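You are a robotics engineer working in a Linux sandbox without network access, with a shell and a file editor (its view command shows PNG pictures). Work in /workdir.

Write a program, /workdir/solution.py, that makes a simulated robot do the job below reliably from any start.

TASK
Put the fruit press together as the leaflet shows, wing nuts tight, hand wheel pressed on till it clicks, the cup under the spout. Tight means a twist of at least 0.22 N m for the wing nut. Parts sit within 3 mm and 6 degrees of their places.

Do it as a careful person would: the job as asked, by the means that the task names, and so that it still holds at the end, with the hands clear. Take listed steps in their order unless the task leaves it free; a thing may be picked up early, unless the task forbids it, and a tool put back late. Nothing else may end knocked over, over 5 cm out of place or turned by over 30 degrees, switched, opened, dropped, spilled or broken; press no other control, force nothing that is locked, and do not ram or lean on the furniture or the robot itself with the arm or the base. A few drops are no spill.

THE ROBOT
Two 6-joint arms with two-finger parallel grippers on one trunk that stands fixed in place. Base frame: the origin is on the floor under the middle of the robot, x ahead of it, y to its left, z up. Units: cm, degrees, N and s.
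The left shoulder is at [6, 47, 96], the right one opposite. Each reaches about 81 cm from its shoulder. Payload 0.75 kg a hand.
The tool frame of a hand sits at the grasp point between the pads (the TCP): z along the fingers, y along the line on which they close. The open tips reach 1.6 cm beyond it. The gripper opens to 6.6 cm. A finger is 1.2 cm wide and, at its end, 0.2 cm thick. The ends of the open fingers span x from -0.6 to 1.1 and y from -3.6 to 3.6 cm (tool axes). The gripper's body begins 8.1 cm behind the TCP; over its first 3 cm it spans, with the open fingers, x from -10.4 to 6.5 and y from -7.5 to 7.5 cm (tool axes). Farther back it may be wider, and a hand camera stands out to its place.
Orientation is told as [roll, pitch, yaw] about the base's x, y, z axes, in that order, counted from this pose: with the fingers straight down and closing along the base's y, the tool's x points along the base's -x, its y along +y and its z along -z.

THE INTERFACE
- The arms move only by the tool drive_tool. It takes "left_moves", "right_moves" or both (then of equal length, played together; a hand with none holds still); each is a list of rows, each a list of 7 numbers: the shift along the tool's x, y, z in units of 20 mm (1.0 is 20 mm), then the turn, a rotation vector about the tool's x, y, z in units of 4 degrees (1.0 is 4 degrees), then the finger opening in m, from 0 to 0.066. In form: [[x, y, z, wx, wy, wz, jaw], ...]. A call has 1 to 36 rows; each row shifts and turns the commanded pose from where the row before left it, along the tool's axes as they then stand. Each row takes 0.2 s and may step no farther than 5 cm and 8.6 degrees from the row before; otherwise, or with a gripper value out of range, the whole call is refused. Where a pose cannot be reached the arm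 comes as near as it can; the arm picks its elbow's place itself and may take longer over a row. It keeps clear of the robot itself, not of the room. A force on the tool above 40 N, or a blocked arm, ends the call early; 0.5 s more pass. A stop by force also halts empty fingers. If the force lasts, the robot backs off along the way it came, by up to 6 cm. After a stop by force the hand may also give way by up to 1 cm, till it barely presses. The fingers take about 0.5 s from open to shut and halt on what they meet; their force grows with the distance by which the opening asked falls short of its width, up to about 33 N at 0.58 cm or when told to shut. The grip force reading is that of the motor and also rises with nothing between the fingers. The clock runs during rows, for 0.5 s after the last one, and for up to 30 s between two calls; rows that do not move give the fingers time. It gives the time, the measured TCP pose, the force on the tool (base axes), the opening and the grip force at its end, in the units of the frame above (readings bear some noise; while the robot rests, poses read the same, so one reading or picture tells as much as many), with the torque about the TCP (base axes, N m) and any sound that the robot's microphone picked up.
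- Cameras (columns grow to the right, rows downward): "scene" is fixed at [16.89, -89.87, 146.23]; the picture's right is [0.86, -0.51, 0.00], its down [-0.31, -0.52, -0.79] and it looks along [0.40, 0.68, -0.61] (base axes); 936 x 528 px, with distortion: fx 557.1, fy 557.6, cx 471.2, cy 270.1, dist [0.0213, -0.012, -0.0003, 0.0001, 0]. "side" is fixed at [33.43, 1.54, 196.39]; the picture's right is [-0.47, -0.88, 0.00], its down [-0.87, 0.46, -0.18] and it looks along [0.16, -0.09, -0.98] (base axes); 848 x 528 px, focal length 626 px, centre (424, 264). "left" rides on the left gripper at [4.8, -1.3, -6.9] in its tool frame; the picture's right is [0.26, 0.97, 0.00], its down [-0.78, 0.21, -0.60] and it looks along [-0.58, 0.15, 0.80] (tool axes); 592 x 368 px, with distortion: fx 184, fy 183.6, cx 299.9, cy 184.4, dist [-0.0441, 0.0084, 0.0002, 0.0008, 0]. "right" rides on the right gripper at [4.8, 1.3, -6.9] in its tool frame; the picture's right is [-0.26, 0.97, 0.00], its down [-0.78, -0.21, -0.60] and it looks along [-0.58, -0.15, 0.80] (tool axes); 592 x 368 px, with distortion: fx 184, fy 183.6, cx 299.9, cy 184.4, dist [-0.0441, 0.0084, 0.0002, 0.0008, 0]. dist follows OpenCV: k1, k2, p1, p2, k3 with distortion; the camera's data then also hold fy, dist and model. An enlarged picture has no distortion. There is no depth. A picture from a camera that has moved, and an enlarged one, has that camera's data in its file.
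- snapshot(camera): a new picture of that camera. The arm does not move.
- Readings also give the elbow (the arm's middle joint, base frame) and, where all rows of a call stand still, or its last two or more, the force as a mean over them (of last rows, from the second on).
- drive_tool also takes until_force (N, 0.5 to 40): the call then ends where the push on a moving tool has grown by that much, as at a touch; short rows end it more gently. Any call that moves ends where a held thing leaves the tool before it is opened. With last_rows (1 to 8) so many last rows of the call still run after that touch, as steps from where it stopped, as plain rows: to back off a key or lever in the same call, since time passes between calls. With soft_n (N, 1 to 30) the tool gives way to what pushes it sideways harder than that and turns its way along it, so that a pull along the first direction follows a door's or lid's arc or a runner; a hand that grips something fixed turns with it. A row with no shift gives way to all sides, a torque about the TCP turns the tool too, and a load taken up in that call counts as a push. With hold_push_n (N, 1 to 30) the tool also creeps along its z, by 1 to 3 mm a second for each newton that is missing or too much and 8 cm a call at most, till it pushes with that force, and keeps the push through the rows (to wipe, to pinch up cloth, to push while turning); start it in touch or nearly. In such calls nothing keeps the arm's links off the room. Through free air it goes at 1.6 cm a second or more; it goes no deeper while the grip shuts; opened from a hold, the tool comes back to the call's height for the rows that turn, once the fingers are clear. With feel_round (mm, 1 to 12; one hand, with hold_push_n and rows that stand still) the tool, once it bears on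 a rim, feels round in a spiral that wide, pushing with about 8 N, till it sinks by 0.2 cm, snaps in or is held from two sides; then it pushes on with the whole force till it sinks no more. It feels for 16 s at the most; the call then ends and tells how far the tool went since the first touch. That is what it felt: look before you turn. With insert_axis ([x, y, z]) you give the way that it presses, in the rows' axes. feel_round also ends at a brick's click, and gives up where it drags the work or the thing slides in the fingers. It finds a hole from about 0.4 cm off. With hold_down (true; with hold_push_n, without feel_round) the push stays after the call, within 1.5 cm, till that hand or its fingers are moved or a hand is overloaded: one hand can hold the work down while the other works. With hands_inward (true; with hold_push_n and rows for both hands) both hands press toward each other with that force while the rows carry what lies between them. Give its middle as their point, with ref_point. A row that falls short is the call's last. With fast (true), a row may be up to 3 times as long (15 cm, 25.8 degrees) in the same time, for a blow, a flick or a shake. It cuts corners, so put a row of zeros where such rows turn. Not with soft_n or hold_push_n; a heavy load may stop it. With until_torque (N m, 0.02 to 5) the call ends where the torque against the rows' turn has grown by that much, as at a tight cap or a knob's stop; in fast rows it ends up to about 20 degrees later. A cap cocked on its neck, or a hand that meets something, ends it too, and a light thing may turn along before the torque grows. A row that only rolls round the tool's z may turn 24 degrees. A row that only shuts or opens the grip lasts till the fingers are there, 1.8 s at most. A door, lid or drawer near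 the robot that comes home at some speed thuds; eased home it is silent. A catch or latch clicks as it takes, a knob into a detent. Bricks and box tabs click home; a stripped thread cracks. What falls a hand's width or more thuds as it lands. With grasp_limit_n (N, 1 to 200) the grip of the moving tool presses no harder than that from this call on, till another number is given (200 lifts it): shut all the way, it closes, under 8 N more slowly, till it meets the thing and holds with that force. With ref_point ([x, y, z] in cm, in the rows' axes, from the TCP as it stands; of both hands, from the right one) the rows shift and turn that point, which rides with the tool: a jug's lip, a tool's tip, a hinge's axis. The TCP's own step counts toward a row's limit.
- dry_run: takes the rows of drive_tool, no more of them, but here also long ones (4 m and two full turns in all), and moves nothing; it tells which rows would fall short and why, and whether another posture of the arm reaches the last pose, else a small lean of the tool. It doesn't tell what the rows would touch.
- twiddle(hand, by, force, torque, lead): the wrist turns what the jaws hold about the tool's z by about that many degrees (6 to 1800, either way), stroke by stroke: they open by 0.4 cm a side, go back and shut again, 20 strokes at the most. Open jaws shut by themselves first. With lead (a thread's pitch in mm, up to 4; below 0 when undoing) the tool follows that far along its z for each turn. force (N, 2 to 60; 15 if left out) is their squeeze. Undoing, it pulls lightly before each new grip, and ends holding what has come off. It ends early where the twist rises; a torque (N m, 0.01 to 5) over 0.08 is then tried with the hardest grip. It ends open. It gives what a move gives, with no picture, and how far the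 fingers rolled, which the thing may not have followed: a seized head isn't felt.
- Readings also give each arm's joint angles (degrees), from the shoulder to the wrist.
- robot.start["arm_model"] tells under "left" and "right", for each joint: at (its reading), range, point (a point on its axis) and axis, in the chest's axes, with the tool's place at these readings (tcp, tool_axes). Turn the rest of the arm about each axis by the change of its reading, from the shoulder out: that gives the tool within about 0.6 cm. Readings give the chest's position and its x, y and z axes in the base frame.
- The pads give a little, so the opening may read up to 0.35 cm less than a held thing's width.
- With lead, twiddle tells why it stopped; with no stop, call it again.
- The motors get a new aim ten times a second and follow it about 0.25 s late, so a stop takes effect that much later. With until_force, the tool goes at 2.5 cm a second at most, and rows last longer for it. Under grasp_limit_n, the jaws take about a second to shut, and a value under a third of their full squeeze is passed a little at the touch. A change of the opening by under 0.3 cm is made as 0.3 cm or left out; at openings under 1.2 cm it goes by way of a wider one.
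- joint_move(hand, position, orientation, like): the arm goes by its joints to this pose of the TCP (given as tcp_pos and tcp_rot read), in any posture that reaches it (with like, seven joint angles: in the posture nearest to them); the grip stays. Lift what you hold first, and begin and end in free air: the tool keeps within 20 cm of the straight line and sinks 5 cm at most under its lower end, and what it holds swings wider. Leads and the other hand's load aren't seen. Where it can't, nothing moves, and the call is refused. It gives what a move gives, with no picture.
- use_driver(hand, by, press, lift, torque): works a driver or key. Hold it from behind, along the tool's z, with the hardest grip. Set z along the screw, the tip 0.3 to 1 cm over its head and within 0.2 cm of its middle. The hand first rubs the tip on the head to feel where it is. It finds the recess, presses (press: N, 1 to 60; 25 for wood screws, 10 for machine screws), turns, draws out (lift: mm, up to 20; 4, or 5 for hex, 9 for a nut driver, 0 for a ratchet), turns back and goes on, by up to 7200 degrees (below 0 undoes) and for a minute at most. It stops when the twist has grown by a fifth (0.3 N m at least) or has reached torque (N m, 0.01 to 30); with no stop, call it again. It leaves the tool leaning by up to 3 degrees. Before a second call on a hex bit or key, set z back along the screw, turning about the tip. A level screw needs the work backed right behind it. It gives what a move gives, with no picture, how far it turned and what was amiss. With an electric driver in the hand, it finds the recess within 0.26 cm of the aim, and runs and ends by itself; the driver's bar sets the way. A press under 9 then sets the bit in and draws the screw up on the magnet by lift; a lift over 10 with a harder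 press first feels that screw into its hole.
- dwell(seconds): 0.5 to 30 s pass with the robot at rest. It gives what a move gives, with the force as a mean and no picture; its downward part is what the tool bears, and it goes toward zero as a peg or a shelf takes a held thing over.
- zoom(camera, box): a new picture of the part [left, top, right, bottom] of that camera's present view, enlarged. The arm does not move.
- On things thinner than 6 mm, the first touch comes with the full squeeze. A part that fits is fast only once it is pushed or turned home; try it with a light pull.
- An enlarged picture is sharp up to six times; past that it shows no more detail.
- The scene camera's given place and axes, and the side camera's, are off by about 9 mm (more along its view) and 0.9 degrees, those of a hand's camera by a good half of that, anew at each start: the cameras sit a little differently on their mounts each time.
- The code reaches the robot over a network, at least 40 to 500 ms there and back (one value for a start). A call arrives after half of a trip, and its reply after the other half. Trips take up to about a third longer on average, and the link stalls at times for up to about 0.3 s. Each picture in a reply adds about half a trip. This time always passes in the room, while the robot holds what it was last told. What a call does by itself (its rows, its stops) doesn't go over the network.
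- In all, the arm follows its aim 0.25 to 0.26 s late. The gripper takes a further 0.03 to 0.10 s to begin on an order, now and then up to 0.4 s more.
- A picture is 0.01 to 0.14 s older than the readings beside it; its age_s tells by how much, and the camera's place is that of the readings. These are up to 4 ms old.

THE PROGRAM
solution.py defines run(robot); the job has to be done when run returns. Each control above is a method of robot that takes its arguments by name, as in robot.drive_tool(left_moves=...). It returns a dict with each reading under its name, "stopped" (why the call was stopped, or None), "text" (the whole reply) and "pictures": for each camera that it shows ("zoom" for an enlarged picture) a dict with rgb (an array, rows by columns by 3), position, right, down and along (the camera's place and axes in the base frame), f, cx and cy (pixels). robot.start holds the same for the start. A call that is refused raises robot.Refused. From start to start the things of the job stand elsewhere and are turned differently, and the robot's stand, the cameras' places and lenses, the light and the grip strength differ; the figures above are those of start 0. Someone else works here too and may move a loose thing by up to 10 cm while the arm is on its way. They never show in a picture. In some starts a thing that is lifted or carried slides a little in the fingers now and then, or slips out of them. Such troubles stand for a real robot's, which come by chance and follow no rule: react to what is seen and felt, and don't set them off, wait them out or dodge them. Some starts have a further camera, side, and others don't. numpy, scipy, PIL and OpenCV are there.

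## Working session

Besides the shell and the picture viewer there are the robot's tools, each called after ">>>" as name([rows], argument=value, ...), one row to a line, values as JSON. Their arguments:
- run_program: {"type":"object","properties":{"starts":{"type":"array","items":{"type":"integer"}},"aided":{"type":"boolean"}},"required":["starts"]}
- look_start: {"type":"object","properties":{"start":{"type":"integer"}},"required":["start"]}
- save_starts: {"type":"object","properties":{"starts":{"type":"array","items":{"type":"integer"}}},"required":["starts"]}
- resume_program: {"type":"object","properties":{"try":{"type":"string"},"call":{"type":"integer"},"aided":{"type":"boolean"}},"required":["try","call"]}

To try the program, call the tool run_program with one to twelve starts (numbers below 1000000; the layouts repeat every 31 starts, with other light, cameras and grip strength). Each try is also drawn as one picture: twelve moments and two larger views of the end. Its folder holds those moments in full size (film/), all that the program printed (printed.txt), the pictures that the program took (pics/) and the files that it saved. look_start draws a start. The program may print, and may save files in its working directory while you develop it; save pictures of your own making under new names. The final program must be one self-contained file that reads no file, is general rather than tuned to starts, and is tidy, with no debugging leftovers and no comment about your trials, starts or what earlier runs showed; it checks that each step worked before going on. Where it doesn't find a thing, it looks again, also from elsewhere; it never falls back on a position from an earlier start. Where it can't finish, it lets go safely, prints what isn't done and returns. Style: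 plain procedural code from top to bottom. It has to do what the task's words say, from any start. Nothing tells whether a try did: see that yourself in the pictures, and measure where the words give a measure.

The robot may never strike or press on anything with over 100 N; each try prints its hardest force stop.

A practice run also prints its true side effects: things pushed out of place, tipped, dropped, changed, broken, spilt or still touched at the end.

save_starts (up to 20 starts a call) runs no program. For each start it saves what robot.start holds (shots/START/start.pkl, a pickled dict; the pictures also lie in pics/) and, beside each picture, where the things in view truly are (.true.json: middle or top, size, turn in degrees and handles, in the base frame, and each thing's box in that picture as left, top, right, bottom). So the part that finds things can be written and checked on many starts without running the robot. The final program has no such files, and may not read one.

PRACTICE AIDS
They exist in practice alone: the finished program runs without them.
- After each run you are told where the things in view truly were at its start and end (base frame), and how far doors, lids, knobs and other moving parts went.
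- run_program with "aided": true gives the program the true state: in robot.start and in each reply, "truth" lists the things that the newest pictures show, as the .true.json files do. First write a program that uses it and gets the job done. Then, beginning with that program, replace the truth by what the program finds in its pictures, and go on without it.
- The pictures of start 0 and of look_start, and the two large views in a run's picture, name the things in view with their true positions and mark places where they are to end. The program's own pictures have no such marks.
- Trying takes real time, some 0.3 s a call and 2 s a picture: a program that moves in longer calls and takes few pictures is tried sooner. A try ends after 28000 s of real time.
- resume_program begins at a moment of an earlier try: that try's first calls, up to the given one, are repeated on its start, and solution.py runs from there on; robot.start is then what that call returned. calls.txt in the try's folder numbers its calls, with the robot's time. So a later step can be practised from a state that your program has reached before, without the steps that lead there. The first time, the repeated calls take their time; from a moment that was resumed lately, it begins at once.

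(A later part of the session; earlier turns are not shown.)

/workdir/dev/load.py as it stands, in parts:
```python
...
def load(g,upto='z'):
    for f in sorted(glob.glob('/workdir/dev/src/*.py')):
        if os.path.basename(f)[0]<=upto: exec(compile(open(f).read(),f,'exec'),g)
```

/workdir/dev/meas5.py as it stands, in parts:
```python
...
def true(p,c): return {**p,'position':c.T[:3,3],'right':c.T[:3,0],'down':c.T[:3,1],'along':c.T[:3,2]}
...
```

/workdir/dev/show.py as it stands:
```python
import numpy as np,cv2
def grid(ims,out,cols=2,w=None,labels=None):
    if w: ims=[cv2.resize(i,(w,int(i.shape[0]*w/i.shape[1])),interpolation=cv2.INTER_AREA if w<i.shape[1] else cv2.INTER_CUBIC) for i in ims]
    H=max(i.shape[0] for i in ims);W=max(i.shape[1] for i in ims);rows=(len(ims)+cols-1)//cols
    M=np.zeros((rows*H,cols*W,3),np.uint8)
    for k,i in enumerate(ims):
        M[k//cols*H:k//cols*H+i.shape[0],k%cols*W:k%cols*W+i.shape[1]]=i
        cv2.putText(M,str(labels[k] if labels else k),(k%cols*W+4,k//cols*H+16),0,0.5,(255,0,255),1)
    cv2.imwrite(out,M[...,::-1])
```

```bash
cd /workdir/dev/src; cat k_handle.py l_fasten.py m_job.py
```

```text
# ---------------------------------------------------------------- taking and setting parts

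SLIDING = np.array([0.15, 0.02, 0.15, 0.4, 3, 0.4])
SHIFTING = np.array([0.5, 0.5, 0.1, 1, 1, 6])
SETTLING = np.array([0.1, 0.1, 0.1, 2, 2, 4])


def near(arm, T, way, posture):
    travel(arm, joints_for(arm, shifted(T, way), posture))
    rest(arm)


def settle(arm, goal, point, way, tolerance):
    """Come along way until the point (in the tool's frame) lies where the tool pose goal puts it."""
    for _ in range(5):
        run_up(arm, goal, way)
        miss = gap(tool_pose(arm) @ at(*point), goal @ at(*point))
        learn(arm, 0.85 * miss, apply(goal, point))
        if norm(miss[:3]) < tolerance:
            break


def grasp_pose(move):
    return place(move.thing) @ move.thing.kind.alike[move.take.index] @ move.grip.T


def look_at_fingers(arm, thing, play):
    """Measure a thing at or between the fingers, with the fixed cameras if the hand's own does not show it."""
    points = np.vstack([outline(thing.kind, place(thing)), ball(tool_pose(arm)[:3, 3], 2.5)])
    seen = look(thing, [arm.fingers], points, [arm.camera], play)
    second = seen or look(thing, [arm.fingers], points, fixed_cameras(), play)
    return seen if second is None else second


def hold(arm, thing, grip):
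    """The jaws have shut: the thing now lies between the pads, squared to them."""
    T = inverse(tool_pose(arm)) @ place(thing)
    slip = inverse(grip) @ inverse(T)
    reseat(thing, pose(rot(rotvec(slip[:3, :3]) * [1, 0, 1]), slip[:3, 3] * Y) @ T, np.zeros(6), arm)
    doubt(thing, [0.15, 0.06, 0.15, 1.5, 3, 1.5])
    arm.held, thing.seated = thing, False


def fetch(move):
    arm, thing, way = move.arm, move.thing, move.take.way
    planned = place(thing)
    set_jaws(arm, move.take.opening)
    near(arm, grasp_pose(move), way, move.take.q)
    for share in (0.6, 0):
        if look_at_fingers(arm, thing, SHIFTING) is False:
            lose(thing)
            raise Setback(f'the {thing.kind.name} is not where it was')
        if norm(gap(planned, place(thing))[:3]) > 2:
            raise Setback(f'the {thing.kind.name} has shifted')
        glide(arm, *[shifted(grasp_pose(move), way * part) for part in ((1, 0.75) if share else (0.2,))])
        settle(arm, shifted(grasp_pose(move), way * share), np.zeros(3), way * 0.15, 0.3 if share else 0.2)
    set_jaws(arm, 0, grasp_limit_n=200)
    if abs(arm.opening - move.grip.width + 0.15) > 0.4:
        set_jaws(arm, move.take.opening)
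        glide(arm, shifted(tool_pose(arm), way))
        lose(thing)
        raise Setback(f'the fingers missed the {thing.kind.name}')
    hold(arm, thing, thing.kind.alike[move.take.index] @ move.grip.T)
    start = tool_pose(arm)
    glide(arm, *[shifted(start, shift) for shift in move.take.spot.path])
    look_at_fingers(arm, thing, 3 * SLIDING)


def goal_of(move, shift=0.0, home=False):
    """Where the part is to be let go, or to come to rest, as things are now known."""
    where = move.put.spot
    T = (where.homes if home else where.places)[move.put.index] @ inverse(move.thing.kind.alike[move.take.index])
    return shifted(place(where.anchor) @ inverse(where.origin) @ T, shift)


def tool_for(move, shift=0.0):
    return goal_of(move, shift) @ inverse(own_pose(move.thing))


def foot_of(move):
    """The middle of the held part's underside, in the tool's frame."""
    return apply(own_pose(move.thing) @ move.thing.kind.alike[move.take.index], np.zeros(3))


def miss_of(move):
    """The shift from the held part's foot to its goal."""
    return apply(tool_for(move), foot_of(move)) - apply(tool_pose(move.arm), foot_of(move))


def landmarks(where):
    return [world.base] + [thing for thing in world.things if thing.kind is YOKE and thing.seated]


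def look_at_seat(move, entry, cameras):
    thing, where = move.thing, move.put.spot
    rest(move.arm)
    doubt(thing, SLIDING / 2)
    points = np.vstack([outline(thing.kind, place(thing)), ball(apply(tool_for(move, Z * entry), foot_of(move)), 4)])
    return look(thing, landmarks(where), points, cameras, 3 * SLIDING)


def second_look(move, entry):
    """Look at the part and its seat with the other hand's camera, across the holding hand's line of sight."""
    helper, mouth = other_arm(move.arm), apply(tool_for(move, Z * entry), foot_of(move))
    across = unit((mouth - place(move.arm.camera)[:3, 3]) * [1, 1, 0])
    if watch(helper, ball(mouth + Z, 1.5), move.thing, across):
        look_at_seat(move, entry, [helper.camera])
        park(helper)


def peck(move, entry, scatter):
    """Dab the part at the rim, righting the aim each time, until it dips in."""
    arm, depth = move.arm, 0.6 if entry else 0.3
    for k in range(5):
        aside = scatter * np.array([np.cos(2.5 * k), np.sin(2.5 * k), 0]) * (k > 0)
        run_up(arm, tool_for(move, Z * (entry - depth) + aside), Z * (depth + 0.6))
        miss = miss_of(move)
        if -miss[2] < entry - 0.25 or entry < 0.5 and norm(miss[:2] + aside[:2]) < 0.08:
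            return True
        learn(arm, np.r_[0.8 * (miss + aside)[:2], np.zeros(4)], apply(tool_pose(arm), foot_of(move)))
    return False


def lower(move):
    """Take the part down until it stands or sticks."""
    for push in (0.4, 1.0, 1.6):
        glide(move.arm, tool_for(move, -Z * push))
        if miss_of(move)[2] > -0.3:
            break


def thread_in(move, entry):
    """Bring the part from just over its rim down into its seat."""
    arm, where = move.arm, move.put.spot
    way = 0.8 * unit(where.path[0])
    for attempt in range(4):
        settle(arm, tool_for(move, Z * (entry + 0.6)), foot_of(move), way, 0.3)
        look_at_seat(move, entry, [arm.camera] + fixed_cameras())
        if attempt == 1:
            second_look(move, entry)
        settle(arm, tool_for(move, Z * (entry + 0.4)), foot_of(move), way, 0.15)
        if peck(move, entry, 0.06 * attempt * bool(entry)):
            if entry:
                lower(move)
            if -miss_of(move)[2] < max(entry / 2, 0.4) and (not where.finish or where.finish(move)):
                return
        glide(arm, shifted(tool_pose(arm), Z * (entry + 0.8 + miss_of(move)[2])))
    raise Setback(f'the {move.thing.kind.name} did not go in')


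def let_go(move):
    arm, thing = move.arm, move.thing
    rest(arm)
    reseat(thing, goal_of(move, home=True), SETTLING)
    arm.held = None
    set_jaws(arm, move.put.opening)
    run_back(arm, move.put.way)


def run_back(arm, way):
    glide(arm, shifted(tool_pose(arm), way))
    rest(arm)


def deliver(move, exact=True):
    """Carry the held part to its spot and leave it there."""
    arm, thing, where = move.arm, move.thing, move.put.spot
    entry = where.rim - (goal_of(move) - goal_of(move, home=True))[2, 3]
    near(arm, tool_for(move), where.path[-1] + Z, move.put.q)
    doubt(thing, SLIDING)
    look_at_seat(move, entry, [arm.camera])
    q = joints_for(arm, tool_for(move), move.put.q)
    if exact and (not allowed(q - world.x[arm.error], 1) or room_left(arm, q, arm.opening, hindrances(arm)) < -0.15):
        raise Setback(f'the {thing.kind.name} sits badly in the fingers')
    glide(arm, *[tool_for(move, shift) for shift in [where.path[-1] + Z, *where.path[::-1]] if norm(shift) > entry + 1])
    if exact:
        thread_in(move, entry)
    else:
        settle(arm, tool_for(move, Z * 0.6), foot_of(move), Z * 0.8, 0.25)
        lower(move)
    let_go(move)


def put_aside(arm):
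    """Set down on a free place of the table what the hand holds."""
    thing = arm.held
    grip = Record(T=inverse(own_pose(thing)), width=arm.opening + 0.1, opening=min(arm.opening + 1.6, 6.6))
    move = Record(thing=thing, arm=arm, grip=grip, cost=0.0, take=Record(index=0))
    for stop in islice(free_places(thing, [[move]]), 80):
        move.put = stance_at(thing, stop, arm, grip)
        if move.put is not NO_WAY:
            return deliver(move, False)
    raise Setback(f'there is no place to put down the {thing.kind.name}')


def inspect(thing, play):
    """Look at a thing that has been let go, from elsewhere too if it does not show. It is lost if it is not there."""
    points, marks = outline(thing.kind, place(thing), 1.6), [world.base]
    seen = look(thing, marks, points, world.cameras, play)
    for arm in free_arms(points[0]):
        if not seen and watch(arm, points[::5], thing):
            seen = look(thing, marks, points, [arm.camera], play)
    if seen is False:
        lose(thing)
        raise Setback(f'the {thing.kind.name} is not where it was put')


# ---------------------------------------------------------------- wing nuts and hand wheel
# A nut is turned by the level hand, which swings about the post and takes a new grip for each stroke.

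STIFFNESS = np.array([43, 265, 227, 10.4, 37, 10.4])
PILOT, PITCH, NUT_TRAVEL, WING_HEIGHT = 0.13, 0.125, 0.92, 1.7
ENOUGH_TWIST, SLIPPING_TWIST = 0.42, 0.2


def post_top(side):
    return place(world.base) @ at(0, side * POST_Y, POST_TOP)


def level_tool(side, azimuth, height):
    """The tool that reaches past the post from that side, its pads that high over the post's top."""
    R = turns(2, azimuth + 180) @ turns(1, 90)
    return post_top(side) @ pose(R, Z * height - R @ [PAD_X_OFFSET, 0, -0.4])


def azimuth_of(arm):
    return heading(place(world.base)[:3, :3].T @ -tool_pose(arm)[:3, 2]) % 360


def swing_range(arm, side):
    """The least and the greatest azimuth from which the level hand can work at the post."""
    others = scenery(shapes_of([t for t in world.things if t.kind is not NUT and not t.hand]) + room())
    middle, ends = heading(apply(inverse(post_top(side)), arm.shoulder)) % 360, []
    for sign in (-1, 1):
        reach, q = 0, NEUTRAL
        while reach < 66:
            q = joints_for(arm, level_tool(side, middle + sign * (reach + 2), 0.85), q)
            if strain(arm, q) == np.inf or room_left(arm, q, 5.2, others) < TIGHT:
                break
            reach += 2
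        ends.append(middle + sign * reach)
    return ends


def nut_seat(side=1):
    arm = max(world.arms, key=lambda arm: np.ptp(swing_range(arm, side)) + side * arm.shoulder[1] / 4)
    low, high = swing_range(arm, side)
    return seat(at(0, side * POST_Y, POST_TOP - PILOT), [at(yaw=min(high - 8, low + 95) + 90)], PILOT, arms=[arm],
                grips=NUT.level_grips, finish=lambda move: start_thread(move, side, low))


def start_thread(move, side, low):
    """Turn the held nut on the post's tip, pressing lightly; a pull tells whether the thread has taken."""
    arm, post = move.arm, post_top(side)
    start, turn = tool_pose(arm), azimuth_of(arm) - low - 4
    arc = [post @ at(z=-0.4, yaw=-a) @ inverse(post) @ start for a in np.linspace(0, turn, int(turn / 3))]
    glide(arm, *arc)
    down = tool_pose(arm)
    glide(arm, shifted(down, Z * 0.9))
    if tool_pose(arm)[2, 3] - down[2, 3] < 0.35:
        move.put.spot.homes = [post @ at(z=-PILOT, yaw=azimuth_of(arm) + 90)]
        move.put.way, move.put.opening = -4.5 * down[:3, 2], 5.2
        return True
    glide(arm, *[shifted(T, Z * 1.3) for T in arc[::-1]])
    return False


def swing(arm, side, azimuth, height, jaw, **options):
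    """Swing the level hand about the post; tells the twist that the arm then reads."""
    start = azimuth_of(arm)
    n = int(abs(azimuth - start) / 7.2) + 3
    shares = np.cumsum(np.minimum(np.minimum(np.arange(n), np.arange(n)[::-1]) * 0.4 + 0.3, 1))
    postures = [true_joints(arm)]
    for share in shares / shares[-1]:
        postures.append(joints_for(arm, level_tool(side, start + (azimuth - start) * share, height), postures[-1]))
    arm.jaw = jaw
    return drive(arm, aims_for(arm, postures[1:]), **options)[arm.name + '_ft_torque'][2]


def tighten(arm, nut, side):
    """Run the nut down stroke by stroke until the twist has grown well over that of the idle swing."""
    low, high = swing_range(arm, side)
    steps, slips, misses = np.linspace(high, low, 2 + int((high - low) / 22))[1:], 0, 0
    depth = post_top(side)[2, 3] - place(nut)[2, 3]
    set_jaws(arm, 5.2, may_stop=True, grasp_limit_n=200)
    tool = level_tool(side, np.clip(azimuth_of(arm), low, high), WING_HEIGHT - depth)
    near(arm, tool, -4.5 * tool[:3, 2], arm.q)
    glide(arm, shifted(tool, -4.5 * tool[:3, 2]), tool)
    swing(arm, side, high, WING_HEIGHT - depth, 5.2)
    idle = [[swing(arm, side, azimuth, WING_HEIGHT - depth, 5.2)] for azimuth in steps]
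    for _ in range(48):
        level = WING_HEIGHT - depth
        swing(arm, side, high, level, 5.2)
        learn(arm, 0.5 * gap(tool_pose(arm), level_tool(side, high, level)), apply(post_top(side), Z * level))
        arm.jaw = 0
        drive(arm, [arm.aim] * 5, grasp_limit_n=22)
        by_tips, misses = arm.opening > 3.1, misses + (arm.opening < 0.2)
        for azimuth, readings in zip(steps, idle):
            readings.append(swing(arm, side, azimuth, level, 0, grasp_limit_n=200 if by_tips else 22))
            twist = readings[-1] - np.median(readings[:-1])
            if twist > (SLIPPING_TWIST if by_tips else ENOUGH_TWIST):
                break
        depth = NUT_TRAVEL if twist > ENOUGH_TWIST else min(depth + PITCH * (0.5 if high - low > 112 else 0.25), NUT_TRAVEL)
        reseat(nut, post_top(side) @ at(z=-depth, yaw=azimuth_of(arm) + 90 * (arm.opening > 3.1)), [0.05, 0.05, 0.25, 1, 1, 15])
        slips += by_tips and twist > SLIPPING_TWIST
        set_jaws(arm, 5.2, grasp_limit_n=200)
        if twist > ENOUGH_TWIST or slips > 3 or misses > 2:
            break
    run_back(arm, -4.5 * tool_pose(arm)[:3, 2])
    if twist < SLIPPING_TWIST:
        inspect(nut, [0, 0, 0.3, 0, 0, 40])
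        raise Setback('the wing nut is still loose')
    if look(nut, [world.base], outline(NUT, place(nut), 2.5), world.cameras, [0, 0, 0.2, 0, 0, 40]) and (
            post_top(side)[2, 3] - place(nut)[2, 3] < NUT_TRAVEL - 0.25):
        raise Setback('the wing nut is not down on the beam')


def wheel_seat():
    yoke = next((thing for thing in world.things if thing.kind is YOKE and thing.seated), None)
    return seat(at(z=PIN_FOOT + YOKE_HOME * (not yoke)), WHEEL.alike, PIN_TOP - PIN_FOOT, anchor=yoke, finish=press_home)


def press_home(move):
    """Push the held wheel straight down, harder and harder, until it clicks."""
    arm = move.arm
    rest(arm)
    levers = np.degrees(about(jacobian(arm, arm.q), place(move.thing)[:3, 3] - tool_pose(arm)[:3, 3])[2]) / 100
    start, per_newton = arm.aim, -np.degrees(levers / STIFFNESS)
    for force in range(6, 49, 3):
        reply = drive(arm, [start + per_newton * f for f in (force - 3, force - 1.5, force, force)], True)
        clicked = 'snap' in reply['text'] or 'click' in reply['text']
        if clicked or reply['stopped']:
            break
    drive(arm, np.linspace(arm.aim, start, 7), True)
    return clicked


# ---------------------------------------------------------------- the job

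SETBACKS = 6


def check_table():
    """Loose things that the fixed cameras no longer show in their places count as lost."""
    views = [take_view(camera) for camera in fixed_cameras()]
    for thing in list(world.things):
        if not thing.seated and thing.kind not in (BASE, LEAFLET):
            fits = [found.quality for found in (measure(thing, view) for view in views) if found and found.count > 60]
            if fits and max(fits) < 0.35:
                with suppress(Setback):
                    inspect(thing, SHIFTING)


def loose(kind):
    return [thing for thing in world.things if thing.kind is kind and not thing.seated]


def tidy_up(kind):
    """Empty the hands and bring the knowledge of the table up to date."""
    for arm in world.arms:
        if arm.held:
            put_aside(arm)
    check_table()
    for thing in list(world.lost):
        if (thing.T[:3, 3].any() or thing.kind is kind and not loose(kind)):
            if locate(thing):
                world.lost.remove(thing)
            else:
                reseat(thing, np.eye(4), STANDING)
    if not loose(kind):
        raise Setback(f'no {kind.name} was found')


def choose_move(kind, seat_for):
    """The next move toward seating a part of that kind, and whether it ends in the seat."""
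    target = seat_for()
    things = [thing for thing in loose(kind) if norm(place(thing)[:3, 3] - target.homes[0][:3, 3]) < 2.5] or loose(kind)
    move = rescuing_move(kind)
    move = next_move(things, target) if move is NO_WAY else move
    move = clearing_move(things, seat_for) if move is NO_WAY else move
    if move is NO_WAY:
        raise Setback(f'no arm can bring the {kind.name} to its place')
    return move, move.put.spot is target


def install(kind, *which):
    """Bring a part of that kind to its seat and see that it sits there."""
    setbacks = 0
    for _ in range(16):
        try:
            tidy_up(kind)
            move, last = choose_move(kind, lambda: kind.seat(*which))
            park(other_arm(move.arm))
            fetch(move)
            deliver(move, last)
            inspect(move.thing, 2.5 * SETTLING)
            if last:
                off = gap(goal_of(move, home=True), place(move.thing))
                if norm(off[:3]) > (0.2 if kind is CUP else 0.35) or norm(off[3:5]) > 5:
                    raise Setback(f'the {kind.name} sits askew')
                move.thing.seated = True
                return move
        except Setback as setback:
            print(f'trying again: {setback}')
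            setbacks += 1
            if setbacks > SETBACKS:
                break
    raise Setback(f'the {kind.name} could not be put in its place')


def fasten(side):
    move = None
    for _ in range(SETBACKS):
        move = move if move and move.thing.seated else install(NUT, side)
        try:
            return tighten(move.arm, move.thing, side)
        except Setback as setback:
            print(f'trying again: {setback}')
    raise Setback('a wing nut could not be tightened')


def fill_pockets():
    for k in pocket_order():
        install(STAVE, k)


STRAINER.seat, STAVE.seat, HOOP.seat, SLEEVE.seat = strainer_seat, pocket_seat, hoop_seat, sleeve_seat
YOKE.seat, NUT.seat, WHEEL.seat, CUP.seat = yoke_seat, nut_seat, wheel_seat, cup_seat
STEPS = [('the strainer', install, STRAINER), ('the staves', fill_pockets), ('the hoop', install, HOOP),
         ('the left sleeve', install, SLEEVE, 1), ('the right sleeve', install, SLEEVE, -1), ('the yoke', install, YOKE),
         ('the left wing nut', fasten, 1), ('the right wing nut', fasten, -1), ('the hand wheel', install, WHEEL), ('the cup', install, CUP)]


def run(robot):
    set_up(robot)
    done = 0
    try:
        survey()
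        for _, step, *details in STEPS:
            step(*details)
            done += 1
    except Setback as setback:
        print(f'giving up: {setback}; not done: ' + ', '.join(step[0] for step in STEPS[done:]))
    for arm in world.arms:
        with suppress(Setback):
            if arm.held:
                put_aside(arm)
        with suppress(Setback):
            park(arm)
```

```bash
cd /workdir/dev; cat harness.py full.py load.py lg.py rd.sh bad.py patch.py
```

```text
# development harness: logging, overlays, checkpoints
from load import load
load(globals())
import pickle,time,os,sys,glob,traceback,builtins
np.set_printoptions(precision=2,suppress=True,linewidth=200)
G=globals();DEV=Record(n=0,pic=0,t0=time.time(),log=None,views=[],save=True,truth={},reply=None)
def log(*a):
    if DEV.log is None: DEV.log=open('log.txt','a')
    builtins.print(f'[{DEV.n}]',*[np.round(x,2) if isinstance(x,(float,np.floating,np.ndarray)) else x for x in a],file=DEV.log,flush=True)
NAMED={k:v for k,v in G.items() if isinstance(v,Record) and hasattr(v,'planes')}
NAMED['NO_WAY']=NO_WAY
class P_(pickle.Pickler):
    def persistent_id(s,o):
        if isinstance(o,Record):
            for k,v in NAMED.items():
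                if o is v: return k
        if isinstance(o,Proxy): return 'robot'
class U_(pickle.Unpickler):
    def persistent_load(s,k): return NAMED.get(k)
    def find_class(s,m,n): return Record if n in('Record','SimpleNamespace') else super().find_class(m,n)
def checkpoint(label,extra=None):
    with open(f'ck_{DEV.n}.pkl','wb') as f: P_(f).dump((vars(world),DEV.n,extra))
    log('== CHECKPOINT',label,f'real {time.time()-DEV.t0:.0f} cpu {time.process_time():.0f} mem {__import__("resource").getrusage(0).ru_maxrss//1000}')
def restore(path,robot=None):
    w,DEV.n,extra=U_(open(path,'rb')).load();vars(world).update(w);world.robot=robot;[vars(a).setdefault('bias',np.zeros(6)) for a in world.arms];return extra
class Proxy:
    def __init__(s,r): s._r=r;s.start=r.start;s.Refused=r.Refused
    def __getattr__(s,k):
        def f(**a):
            try: r=getattr(s._r,k)(**a)
            except s._r.Refused as e: log('REFUSED',k,str(e)[:200]);raise
            DEV.n+=1;DEV.reply=r
            if 'truth' in r and k in('zoom','snapshot'): DEV.truth=r['truth']
            if k not in('zoom','snapshot'):
                h=a.get('hand') or ('left' if 'left_moves' in a else 'right')
                builtins.print(DEV.n,round(r['t'],1),'<'.join(f.name for f in traceback.extract_stack()[-3:-10:-1] if f.name not in('w','<lambda>','drive','follow','<listcomp>'))[:50],h[0],r[h+'_tcp_pos'],r[h+'_tcp_rot'],'F',r[h+'_ft_force'],r[h+'_ft_torque'],r[h+'_finger_gap'],r['stopped'] or '',file=open('readings.txt','a'))
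            head='\n'.join(l for l in r['text'].split('\n') if not l.startswith(('t:','left_','right_','chest','left joints allow','right joints allow','stops so far')))
            if k not in('zoom','snapshot') and (r['stopped'] or head.strip()): log('TEXT',k,r['stopped'],head[:400].replace('\n',' | '))
            return r
        return f
DEV.verbose=False
_mv=make_view
def make_view(camera,picture):
    flush();v=_mv(camera,picture);v.rgb=picture['rgb'];v.n=DEV.n;v.things=[];DEV.views.append(v);return v
def draw(v,things,scale=1):
    im=v.rgb.copy() if scale==1 else cv2.resize(v.rgb,None,fx=scale,fy=scale,interpolation=cv2.INTER_CUBIC)
    for t in things:
        P,D=visible_marks(t,v.camera,v.lens,v.stance,600)
        uv=project(v.lens,apply(inverse(place(v.camera,v.stance)),P))
        for u in (uv+0.5)*scale-0.5: cv2.circle(im,(int(u[0]*16),int(u[1]*16)),10,(255,0,255),-1,cv2.LINE_AA,4)
    return im
def flush():
    DEV.views.clear()
_measure=measure
def measure(thing,view):
    f=_measure(thing,view)
    if f and DEV.fits: log('  fit',view.camera.name,f'f{view.lens.f[0]:.0f}',thing.kind.name if thing.kind else 'fingers',f.count,f'q{f.quality:.2f} s{f.surprise:.1f}',f.nudge)
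    return f
DEV.fits=False
_fit=fit
def fit(thing,view,*a):
    r=_fit(thing,view,*a)
    if DEV.save and hasattr(view,'rgb') and DEV.fits:
        view.things.append(thing);os.makedirs('ov',exist_ok=True)
        cv2.imwrite(f'ov/{view.n}.jpg',draw(view,view.things)[...,::-1],[1,88])
    return r
def gname(g): return f"{round(np.degrees(np.arccos(np.clip(-g.T[2,2],-1,1))))}{'w' if g.width>2.7 else ''}{'^' if g.T[2,0]>0.01 else ''}"
def inventory():
    for t in world.things: log(' ',t.kind.name,place(t)[:3,3],round(heading(place(t)[:,0])),'seated'*t.seated)
def guarded(f,robot):
    try: f(Proxy(robot))
    except Exception: log(traceback.format_exc());print(traceback.format_exc()[-600:])
    log(f'END real {time.time()-DEV.t0:.0f} cpu {time.process_time():.0f}')
_fb=find_base
def find_base(views):
    with open('views.pkl','wb') as f: P_(f).dump((vars(world),DEV.n,views))
    _fb(views)
_search=search
def search(kind,views,area=WORK_AREA,ways=(0,)):
    t0=time.process_time();R=_search(kind,views,area,ways)
    if kind is not BASE: log(' search',kind.name,len(views),'|'.join(f'{T[0,3]:.1f},{T[1,3]:.1f},{T[2,3]:.1f} {heading(T[:,0]):.0f} s{q:.2f}' for T,q in R[:2]),f'{time.process_time()-t0:.1f}s')
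    return R
_fit2=fit
def fit(thing,view,*a):
    r=_fit2(thing,view,*a)
    if r is False and DEV.bad and hasattr(view,'rgb') and thing.kind:
        os.makedirs('bad',exist_ok=True);f=DEV.last;n=f'bad/{view.n}_{view.camera.name}_{thing.kind.name}'
        log('  misfit',view.camera.name,thing.kind.name,f.count,f'q{f.quality:.2f} s{f.surprise:.1f}',f.nudge)
        x,P=world.x,world.P;believe(f);cv2.imwrite(n+'.jpg',draw(view,[thing])[...,::-1],[1,85]);world.x,world.P=x,P
    return r
DEV.bad=True
_measure2=measure
def measure(thing,view):
    DEV.last=_measure2(thing,view);return DEV.last
# dev runner: the whole job with logs and checkpoints
import harness
from harness import *
from show import grid
def wrap_(name,before=None,after=None):
    f=G[name]
    def w(*a,**k):
        if before: before(*a,**k)
        r=f(*a,**k)
        if after: after(r,*a,**k)
        return r
    G[name]=w
def shots(p,r=3,cams=None,th=()):
    ims=[]
    for c in cams or world.cameras:
        if sees(c,ball(p,1.5))>0.1:
            v=take_view(c,ball(p,r));ims.append(draw(v,th) if th else v.rgb)
    if ims: grid(ims,f'shot_{DEV.n}.jpg',cols=2,w=700)
def truth_of(thing):
    c=apply(place(thing),thing.kind.middle)
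    L=[t for t in DEV.truth or [] if thing.kind.name in t['name'] and 'centre' in t]
    if not L: return ''
    t=min(L,key=lambda t:norm(np.array(t['centre'])-c));return f"truth{np.array(t['centre'])} est{c}"
def say(*a): log('SAY',*a);print(*a)
G['print']=say
wrap_('choose_move',after=lambda r,*a:(lambda m,last:log(f'MOVE {m.thing.kind.name} {m.arm.name} {gname(m.grip)} cost {m.cost:.1f}',place(m.thing)[:2,3],'direct' if last else f'relay {m.put.spot.places[0][:2,3]}','idx',m.put.index,'open',m.take.opening,m.put.opening))(*r))
wrap_('hold',before=lambda arm,thing,grip:log('  held',arm.opening,gap(inverse(grip),inverse(tool_pose(arm))@place(thing))))
wrap_('peck',after=lambda r,m,*a:log('  peck',r,miss_of(m)))
wrap_('lower',after=lambda r,m:log('  lower',miss_of(m),DEV.reply[m.arm.name+'_ft_force']))
wrap_('inspect',after=lambda r,t,p:log('  inspect',t.kind.name,(inverse(place(world.base))@place(t))[:3,3],f'lean {lean(place(t)):.1f}',truth_of(t)))
wrap_('second_look',before=lambda *a:log('  second look'))
wrap_('start_thread',after=lambda r,*a:log('  thread',r))
wrap_('press_home',after=lambda r,*a:log('  click',r))
wrap_('lose',before=lambda t:log('  LOSE',t.kind.name,place(t)[:3,3]))
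wrap_('locate',after=lambda r,t:log('  LOCATE',t.kind.name,r,place(t)[:3,3]))
wrap_('put_aside',before=lambda a:log('  PUT ASIDE'))
wrap_('swing',after=lambda r,arm,side,az,h,jaw,**k:DEV.swings.append(f'{az:.0f}:{r:.2f}' + (f'/{arm.opening:.2f}' if not jaw else 'o')))
DEV.swings=[]
def once(name):
    """finished top-level calls are remembered so that a resumed run skips them"""
    f=G[name]
    def w(*a,**k):
        if DEV.inside: return f(*a,**k)
        DEV.step+=1
        if DEV.step<=len(DEV.done): return DEV.done[DEV.step-1]
        if DEV.step>DEV.stop: raise Stop
        DEV.inside=True
        try: r=f(*a,**k)
        finally:
            DEV.inside=False
            if DEV.swings: log('  swings',' '.join(DEV.swings));DEV.swings.clear()
        DEV.done.append(Record(thing=r.thing,arm=r.arm) if isinstance(r,Record) else r)
        if name=='survey': inventory();log('lost',[t.kind.name for t in world.lost])
        checkpoint(f'{DEV.step} {name}',DEV.done)
        return r
    G[name]=w
class Stop(Exception): pass
DEV.step=0;DEV.done=[];DEV.inside=False;DEV.stop=999
for n in ('survey','pocket_order','install','tighten'): once(n)
cfg={};exec(open('/workdir/dev/cfg.py').read(),globals(),cfg)
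def main(robot):
    if robot.start['t']>1:
        DEV.reply=robot.start
        G['set_up']=lambda r:None
        DEV.done=restore(cfg['CK'],robot)
    DEV.stop=cfg.get('STOP',999);DEV.fits=cfg.get('FITS',False)
    G['STEPS']=[(n,G[f.__name__] if f.__name__!='w' else f,*d) for n,f,*d in G['STEPS'] if not any(x in n for x in cfg.get('SKIP',()))]
    with suppress(Stop):
        if 'hook' in cfg: cfg['hook']()
        harness.run(robot)
def run(robot): guarded(main,robot)
import glob,os
os.environ.setdefault('OMP_NUM_THREADS','1')
def load(g,upto='z'):
    for f in sorted(glob.glob('/workdir/dev/src/*.py')):
        if os.path.basename(f)[0]<=upto: exec(compile(open(f).read(),f,'exec'),g)
# usage: lg.py run from to [maxchars]  : condensed log between call numbers
import sys,glob,re
d=sorted(glob.glob('/workdir/runs/*'+sys.argv[1]))[-1];a,b=(int(sys.argv[2]),int(sys.argv[3])) if len(sys.argv)>3 else (0,99999)
brief=len(sys.argv)<=3;out=[];last=None
for l in open(d+'/log.txt').read().split('\n'):
    m=re.match(r'\[(\d+)\]',l)
    if not m: 
        if l.strip(): out.append(l[:200])
        continue
    if not a<=int(m[1])<=b or ' search ' in l and 'S' not in sys.argv: continue
    if brief and not re.search('SAY|MOVE|LOSE|LOCATE|TEXT|REFUSED|END|Trace|ASIDE',l): continue
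    l=re.sub(r'\(the readings are.*|; the commanded pose.*| open [\d. ]+$|trying again: ','',l);l=re.sub(r'\[ +','[',re.sub(' +',' ',l))
    if l==last: continue
    last=l;out.append(l[:190])
print(d,*out,sep='\n')
#!/bin/bash
# usage: rd.sh run from to
d=$(ls -d /workdir/runs/*$1 | tail -1); awk -v a=$2 -v b=$3 '$1>=a && $1<=b' $d/readings.txt | tr -d ',' | cut -c1-190
# usage: bad.py run from to [cols w]
import sys,glob,cv2,os
from show import grid
d=sorted(glob.glob('/workdir/runs/*'+sys.argv[1]))[-1];a,b=int(sys.argv[2]),int(sys.argv[3])
sub=os.environ.get('D','bad')
F=sorted([f for f in glob.glob(d+f'/{sub}/*.jpg') if a<=int(os.path.basename(f).split('_')[0].split('.')[0])<=b],key=lambda f:int(os.path.basename(f).split('_')[0].split('.')[0]))
if os.environ.get('K'): F=[f for f in F if os.environ['K'] in os.path.basename(f)]
F=F[:12];print(*[os.path.basename(f) for f in F])
grid([cv2.imread(f)[...,::-1] for f in F],'/workdir/pics/tmp.jpg',cols=int(sys.argv[4]) if len(sys.argv)>4 else 3,w=int(sys.argv[5]) if len(sys.argv)>5 else 500,labels=[os.path.basename(f)[:-4] for f in F])
import sys
def sub(f,a,b,n=1):
    p='/workdir/dev/src/'+f if not f.startswith('/') else f
    import glob
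    p=glob.glob(p+'*')[0];s=open(p).read()
    assert s.count(a)==n,(f,s.count(a),a)
    open(p,'w').write(s.replace(a,b))
def func(f,name,new):
    import glob,re
    p=glob.glob('/workdir/dev/src/'+f+'*')[0];s=open(p).read()
    m=re.search(r'^def '+name+r'\(.*?(?=^\S|\Z)',s.replace('\n','\n'),re.S|re.M)
    i=s.index('def '+name+'(') if s.startswith('def '+name+'(') else s.index('\ndef '+name+'(')+1
    m=re.search(r'\n\n\n|\n*\Z',s[i:]);j=i+m.start()
    open(p,'w').write(s[:i]+new.strip('\n')+s[j:])
```

View /workdir/start0/pics/000_scene.png

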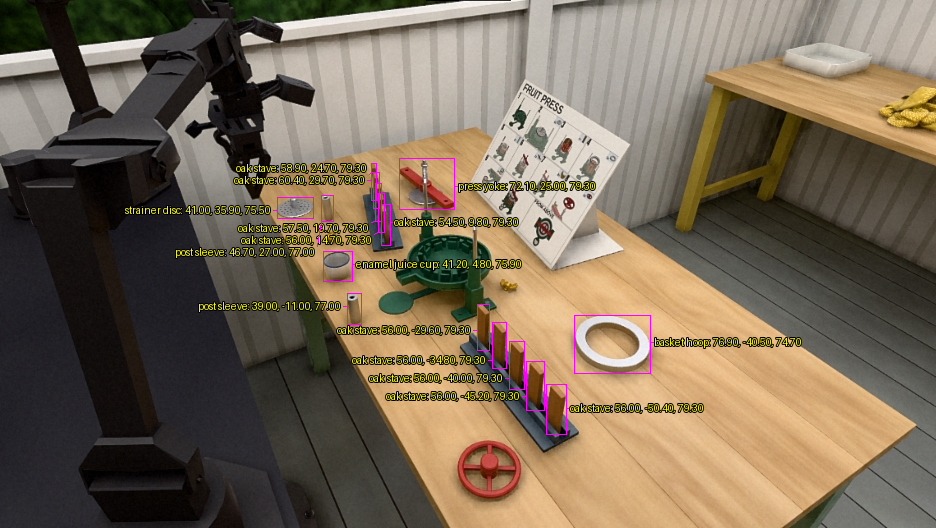

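View /workdir/pics/tmp.png

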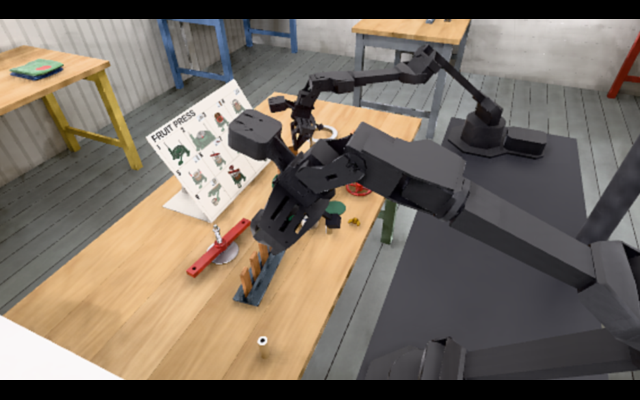

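```bash
cd /workdir/dev; cat mock.py q.sh t_plan.py; ls /workdir/runs | tail -12; du -sh /workdir/runs; df -h /workdir | tail -1; ls /workdir/runs/048_start42 | head -40
```

```text
# offline test of the whole job: ideal arms, stubbed vision, collision audit of every row
from t_plan import *
import dbg,traceback,importlib
G=vars(dbg);src={}
for f in ('l_fasten','m_job'): exec(compile(open(f'/workdir/dev/src/{f}.py').read(),f'/workdir/dev/src/{f}.py','exec'),G)
M=Record(width={},out=[],worst={},calls=0,pics=0,label='',rows=0)
def note(s): print(s,end=' ',flush=True)
class Fake:
    class Refused(Exception): pass
    def __init__(s): s.cmd={a.name:a.q+sag_and_friction(a,a.q)[0] for a in world.arms};s.q={a.name:a.q.copy() for a in world.arms};s.gap={'left':6.6,'right':6.6}
    def go(s,a,aim):
        s.cmd[a.name]=aim;sag,fr=sag_and_friction(a,s.q[a.name]);s.q[a.name]=np.clip(s.q[a.name],aim-sag-fr,aim-sag+fr);M.rows+=1
        if AUDIT: audit(a,s.q[a.name],s.gap[a.name])
    def reply(s,text=''):
        M.calls+=1;r=dict(t=0,stopped=None,text=text)
        for a in world.arms:
            q=s.q[a.name];T=forward(a,q)
            r.update({a.name+'_joint angles':np.insert(q*a.mirror,2,0),a.name+'_tcp_pos':T[:3,3],a.name+'_tcp_rot':Rotation.from_matrix(T[:3,:3]@FINGERS_DOWN).as_euler('xyz',degrees=True),
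                      a.name+'_finger_gap':s.gap[a.name],a.name+'_ft_torque':[0,0,M.twist()],a.name+'_ft_force':[0,0,0]})
        return r
    def drive_tool(s,**k):
        a=next(a for a in world.arms if a.name+'_moves' in k);rows=np.array(k[a.name+'_moves']);T=forward(a,s.cmd[a.name])
        if not 1<=len(rows)<=36 or norm(rows[:,:3]).max()*2>5 or norm(rows[:,3:6]).max()*4>8.6 or not np.isfinite(rows).all():
            note(f'REFUSED[{len(rows)} {norm(rows[:,:3]).max()*2:.1f} {norm(rows[:,3:6]).max()*4:.1f} {sys._getframe(3).f_code.co_name}/{sys._getframe(4).f_code.co_name}]');raise s.Refused
        for r in rows:
            T=T@pose(rot(r[3:6]*4),r[:3]*2);s.gap[a.name]=r[6]*100 if r[6]>0 else M.width[a.name]
            s.go(a,backward(a,T,s.cmd[a.name]))
        return s.reply('snap')
    def joint_move(s,hand,position,orientation,like):
        a=next(a for a in world.arms if a.name==hand);s.go(a,np.delete(like,2)*a.mirror);return s.reply()
M.twist=lambda:0.0
AUDIT=True
def audit(a,q,gap_):
    if M.label in('tighten','press_home','start_thread') and M.rows%5: return
    sh=arm_shapes(a,q,gap_)[:5]
    o=other_arm(a);T=[t for t in world.things if t is not a.held and not (t is M.thing and M.label in ('fetch','deliver','tighten','let_go'))]
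    O=shapes_of(T)+room()+arm_shapes(o,o.q,o.opening);names=[t.kind.name for t in T]+['table','wall','trunk']+['other']*7
    if a.held and M.label not in('let_go','thread_in','lower','fetch','press_home','start_thread'): sh.append((a.held.kind,tool_at(a,q)@own_pose(a.held)))
    if clearance(sh,scenery(O),0.1)<-0.12:
        d,n=min((clearance([x],scenery([y]),1),(NAMES+['held'])[i]+'/'+names[j]) for i,x in enumerate(sh) for j,y in enumerate(O))
        f=sys._getframe(3);st=[]
        while f and len(st)<7: st.append(f.f_code.co_name);f=f.f_back
        key=M.thing.kind.name[:3]+':'+n+'@'+'<'.join([x for x in st if x not in('drive','follow','call','w')][:2])
        M.worst[key]=min(M.worst.get(key,0),d)
def wrap_(name,before=None,after=None):
    f=G[name]
    def w(*a,**k):
        old,M.label=M.label,name
        if before: before(*a,**k)
        try: r=f(*a,**k)
        finally: M.label=old
        return after(r,*a,**k) if after else r
    G[name]=w
def bf(m): M.width[m.arm.name]=m.grip.width-0.15;M.thing=m.thing
wrap_('fetch',bf)
for n in('let_go','thread_in','lower','press_home','deliver'): wrap_(n)
def st(r,m,side,low):
    m.put.spot.homes=[post_top(side)@at(z=-PILOT,yaw=low+94)];m.put.way,m.put.opening=-4.5*tool_pose(m.arm)[:3,2],5.2;return True
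_st=G['start_thread']
def start_thread(m,side,low):
    g=G['glide'];n=[0]
    def once(*a,**k):
        n[0]+=1
        if n[0]==1: g(*a,**k)
    G['glide']=once
    try: return _st(m,side,low)
    finally: G['glide']=g
G['start_thread']=start_thread;wrap_('start_thread')
def bt(arm,nut,side):
    n=[0];M.width[arm.name]=0.9;M.thing=nut;note(f'sw{np.ptp(swing_range(arm,side)):.0f}')
    def tw(): n[0]+=1;return 0.0 if n[0]<25 else 1.0
    M.twist=tw
def at_(r,*a): M.twist=lambda:0.0
wrap_('tighten',bt,at_)
def nm(r,kind,*a):
    m,last=r
    if not last or m.cost>10: note(f'{m.thing.kind.name[:3]}:{m.arm.name[0]}{gname(m.grip)}:{m.cost:.0f}'+'>'*(not last)+'!'*(kind is not m.thing.kind))
    return r
wrap_('choose_move',after=nm)
def tv(c,p=None): M.pics+=1;return Record(camera=c)
G.update(take_view=tv,fit=lambda t,v,l=0:True,measure=lambda t,v:None,survey=lambda:None,set_up=lambda r:None,print=lambda s:note('{'+s.replace('trying again: ','')+' '+M.thing.kind.name+'@'+'>'.join(f.name for f in traceback.extract_tb(sys.exc_info()[2]) if f.name not in('w','install','<lambda>','run'))+'}'))
if os.environ.get('QUICK'):
    def f_(m): pass
    def d_(m,last): reseat(m.thing,goal_of(m,home=True),STANDING)
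    G.update(fetch=f_,deliver=d_,park=lambda a:0,inspect=lambda *a:0,tighten=lambda *a:0,check_table=lambda:0)
G['SETBACKS']=0 if os.environ.get('QUICK') else 2
def prepare(s):
    setup(s);world.robot=Fake();M.worst={};M.calls=M.pics=M.rows=0;M.thing=world.base
    for a in world.arms: a.aim=world.robot.cmd[a.name]
if __name__=='__main__':
  for s in map(int,sys.argv[1:]):
    prepare(s);t0=time.process_time();print(s,place(world.base)[:2,3],end=' ')
    try: G['run'](world.robot)
    except Exception: traceback.print_exc(limit=-4)
    print(f'| {M.calls} calls {M.rows} rows {M.pics} pics',round(time.process_time()-t0),'s',{k:round(float(v),1) for k,v in M.worst.items()} or '',flush=True)
#!/bin/bash
sed 's/{no arm can bring the \([a-z]*\)[^}]*}/NO-\1/g; s/\(NO-[a-z]* \)\1*/\1/g; s/{giving up[^}]*}//; s/| 0 calls 0 rows 0 pics//' "$@" | cut -c1-420
from dbg import *
L={**pickle.load(open('/workdir/dev/lay_a.pkl','rb')),**pickle.load(open('/workdir/dev/lay_b.pkl','rb'))}
K={k.name:k for k in (BASE,LEAFLET,RACK,STAVE,STRAINER,HOOP,SLEEVE,YOKE,NUT,WHEEL,CUP)}
def setup(s):
    set_up(Record(start=pickle.load(open(f'/workdir/shots/{s}/start.pkl','rb'))))
    B=[T for n,T in L[s] if n=='base'][0]
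    for n,T in L[s]:
        if n=='leaflet': T=at(B[0,3]+21,B[1,3],74)
        if n=='base': T=at(*(np.round(B[:2,3]/5)*5),74)
        world.things.append(new_thing(K[n],T,STANDING))
        if n=='base': world.base=world.things[-1]
    for a in world.arms: a.q=PARK.copy()
def install(kind,seat_for):
    out=[];t0=time.process_time()
    for i in range(4):
        target=seat_for()
        try: m=next_move(loose(kind),target)
        except Setback: out.append('NONE');m=Record(thing=loose(kind)[0],arm=None);reseat(m.thing,target.homes[0],STANDING);break
        out.append(f'{m.arm.name[0]}{gname(m.grip)}:{m.cost:.0f}');reseat(m.thing,goal_of(m,home=True),STANDING)
        if m.put.spot is target: break
    m.thing.seated=True;dt=time.process_time()-t0
    if len(out)>1 or out[0]=='NONE' or m.cost>10 or dt>15: print(kind.name[:3],'+'.join(out),f'({dt:.0f}s)'*(dt>15),end=' ',flush=True)
    return m
def tighten(arm,nut,side): print(f'sw{np.ptp(swing_range(arm,side)):.0f}' if arm else '',end=' ')
import dbg;dbg.install=install;dbg.tighten=tighten
if __name__=='__main__':
  for s in map(int,sys.argv[1:]):
    setup(s);t0=time.process_time();print(s,place(world.base)[:2,3],end=' ')
    for n,f in STEPS: f()
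    print(round(time.process_time()-t0),'s',flush=True)
045_start24
046_start24
047_start24
047_start30
048_start32
048_start33
048_start34
048_start37
048_start38
048_start41
048_start42
048_start48
3.5G	/workdir/runs
/dev/vda        252G  5.2G   77G   7% /
bad
calls.txt
ck_1090.pkl
ck_1137.pkl
ck_1175.pkl
ck_151.pkl
ck_203.pkl
ck_279.pkl
ck_318.pkl
ck_357.pkl
ck_400.pkl
ck_440.pkl
ck_45.pkl
ck_489.pkl
ck_525.pkl
ck_559.pkl
ck_595.pkl
ck_637.pkl
ck_678.pkl
ck_716.pkl
ck_758.pkl
ck_81.pkl
ck_896.pkl
ck_935.pkl
film
film.png
log.txt
pics
printed.txt
readings.txt
solution.py
views.pkl
```

```bash
cd /workdir/runs; grep -h END 048_*/log.txt; grep -l feel_round /workdir/dev/*.py; grep -c "slipped out" 04[3-8]_*/log.txt; grep -h -B2 "slipped out" 048_*/log.txt | cut -c1-200 | head -20; python - <<'E'
import json,glob
f=sorted(glob.glob('/workdir/shots/0/pics/*.true.json'))[0]
d=json.load(open(f));print(str(d)[:700])
E
cat /workdir/dev/dbg.py | head -40
```

```text
[360] END real 958 cpu 119
[238] END real 1440 cpu 509
[660] END real 2391 cpu 584
[531] END real 1545 cpu 208
[259] END real 984 cpu 111
[577] END real 2365 cpu 670
[1177] END real 3168 cpu 196
[568] END real 1786 cpu 197
043_start24/log.txt:0
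044_start24/log.txt:0
045_start24/log.txt:0
046_start24/log.txt:0
047_start24/log.txt:0
047_start30/log.txt:1
048_start32/log.txt:0
048_start33/log.txt:0
048_start34/log.txt:0
048_start37/log.txt:0
048_start38/log.txt:0
048_start41/log.txt:0
048_start42/log.txt:0
048_start48/log.txt:1
[498] TEXT drive_tool stopped in row 8 (left hand): the held thing left the tool; the commanded pose is now the measured one stopped in row 8 (left hand): the held thing left the tool; the commanded p
[498]   LOSE stave [59.13 43.89 77.84]
[498] SAY trying again: the stave slipped out of the fingers
{'time_s': 0.0, 'things': [{'name': 'oak stave', 'centre': [60.4, 29.7, 79.3], 'size': [2.8, 1.0, 9.0], 'yaw': -106.0, 'tilt': 0, 'foot_top_z': [74.8, 83.8], 'box': [308, 208, 318, 233]}, {'name': 'oak stave', 'centre': [58.9, 24.7, 79.3], 'size': [2.8, 1.0, 9.0], 'yaw': -106.0, 'tilt': 0, 'foot_top_z': [74.8, 83.8], 'box': [291, 200, 302, 226]}, {'name': 'oak stave', 'centre': [57.5, 19.7, 79.3], 'size': [2.8, 1.0, 9.0], 'yaw': -106.0, 'tilt': 0, 'foot_top_z': [74.8, 83.8], 'box': [272, 192, 286, 218]}, {'name': 'oak stave', 'centre': [56.0, 14.7, 79.3], 'size': [2.8, 1.0, 9.0], 'yaw': -106.0, 'tilt': 0, 'foot_top_z': [74.8, 83.8], 'box': [252, 184, 269, 210]}, {'name': 'oak stave', 'centre
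from load import load
load(globals())
import pickle,time,os,sys
from show import grid
np.set_printoptions(precision=2,suppress=True,linewidth=200)
_mv=make_view
def make_view(camera,picture):
    v=_mv(camera,picture);v.rgb=picture['rgb'];return v
def draw(v,things,scale=1,crop=None):
    im=v.rgb.copy() if scale==1 else cv2.resize(v.rgb,None,fx=scale,fy=scale,interpolation=cv2.INTER_CUBIC)
    for t in things:
        P,D=visible_marks(t,v.camera,v.lens,v.stance,2000)
        uv=project(v.lens,apply(inverse(place(v.camera,v.stance)),P))
        for u in (uv+0.5)*scale-0.5: cv2.circle(im,(int(u[0]*16),int(u[1]*16)),8,(255,0,255),-1,cv2.LINE_AA,4)
    return im
def survey_views(s,run='015'):
    o,t=pickle.load(open(f'/workdir/runs/{run}_start{s}/survey.pkl','rb'))
    set_up(Record(start=pickle.load(open(f'/workdir/shots/{s}/start.pkl','rb'))))
    V=[]
    for c,r,p in o:
        for a in world.arms: a.q,a.opening=read_joints(a,r),r[a.name+'_finger_gap']
        V.append(make_view(next(k for k in world.cameras if k.name==c),p))
    return V,t
def gname(g): return f"{round(np.degrees(np.arccos(np.clip(-g.T[2,2],-1,1))))}{'w' if g.width>2.7 else ''}{'^' if g.T[2,0]>0.01 else ''}"
NAMES=['fing','palm','mount','lens','fore']
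def why(thing,where,arm,label=''):
    out=[]
    for g in where.grips or thing.kind.grips:
        tools,Q,c=reaches(where,arm,g)
        if not np.isfinite(c.min()): continue
        s=stance_at(thing,where,arm,g)
        if s.cost<np.inf: out.append(f'{gname(g)}={s.cost:.1f}');continue
        k=c.argmin();oth=[t for t in world.things if t is not thing];sh=arm_shapes(arm,Q[k],g.width+LEAST_SPARE)[:5]
        O=list(zip([t.kind.name for t in oth]+['table','wall','trunk','self'],shapes_of(oth)+room()+[(thing.kind,where.places[k])]))
        d,n=min((clearance([a],scenery([o]),2)-(0.5 if i else 0),NAMES[i]+'/'+on) for i,a in enumerate(sh) for on,o in O)
        out.append(f'{gname(g)}:{n}{d:.1f}')
    import builtins;builtins.print(label,arm.name,' '.join(out))
def things(kind): return [t for t in world.things if t.kind is kind]
```

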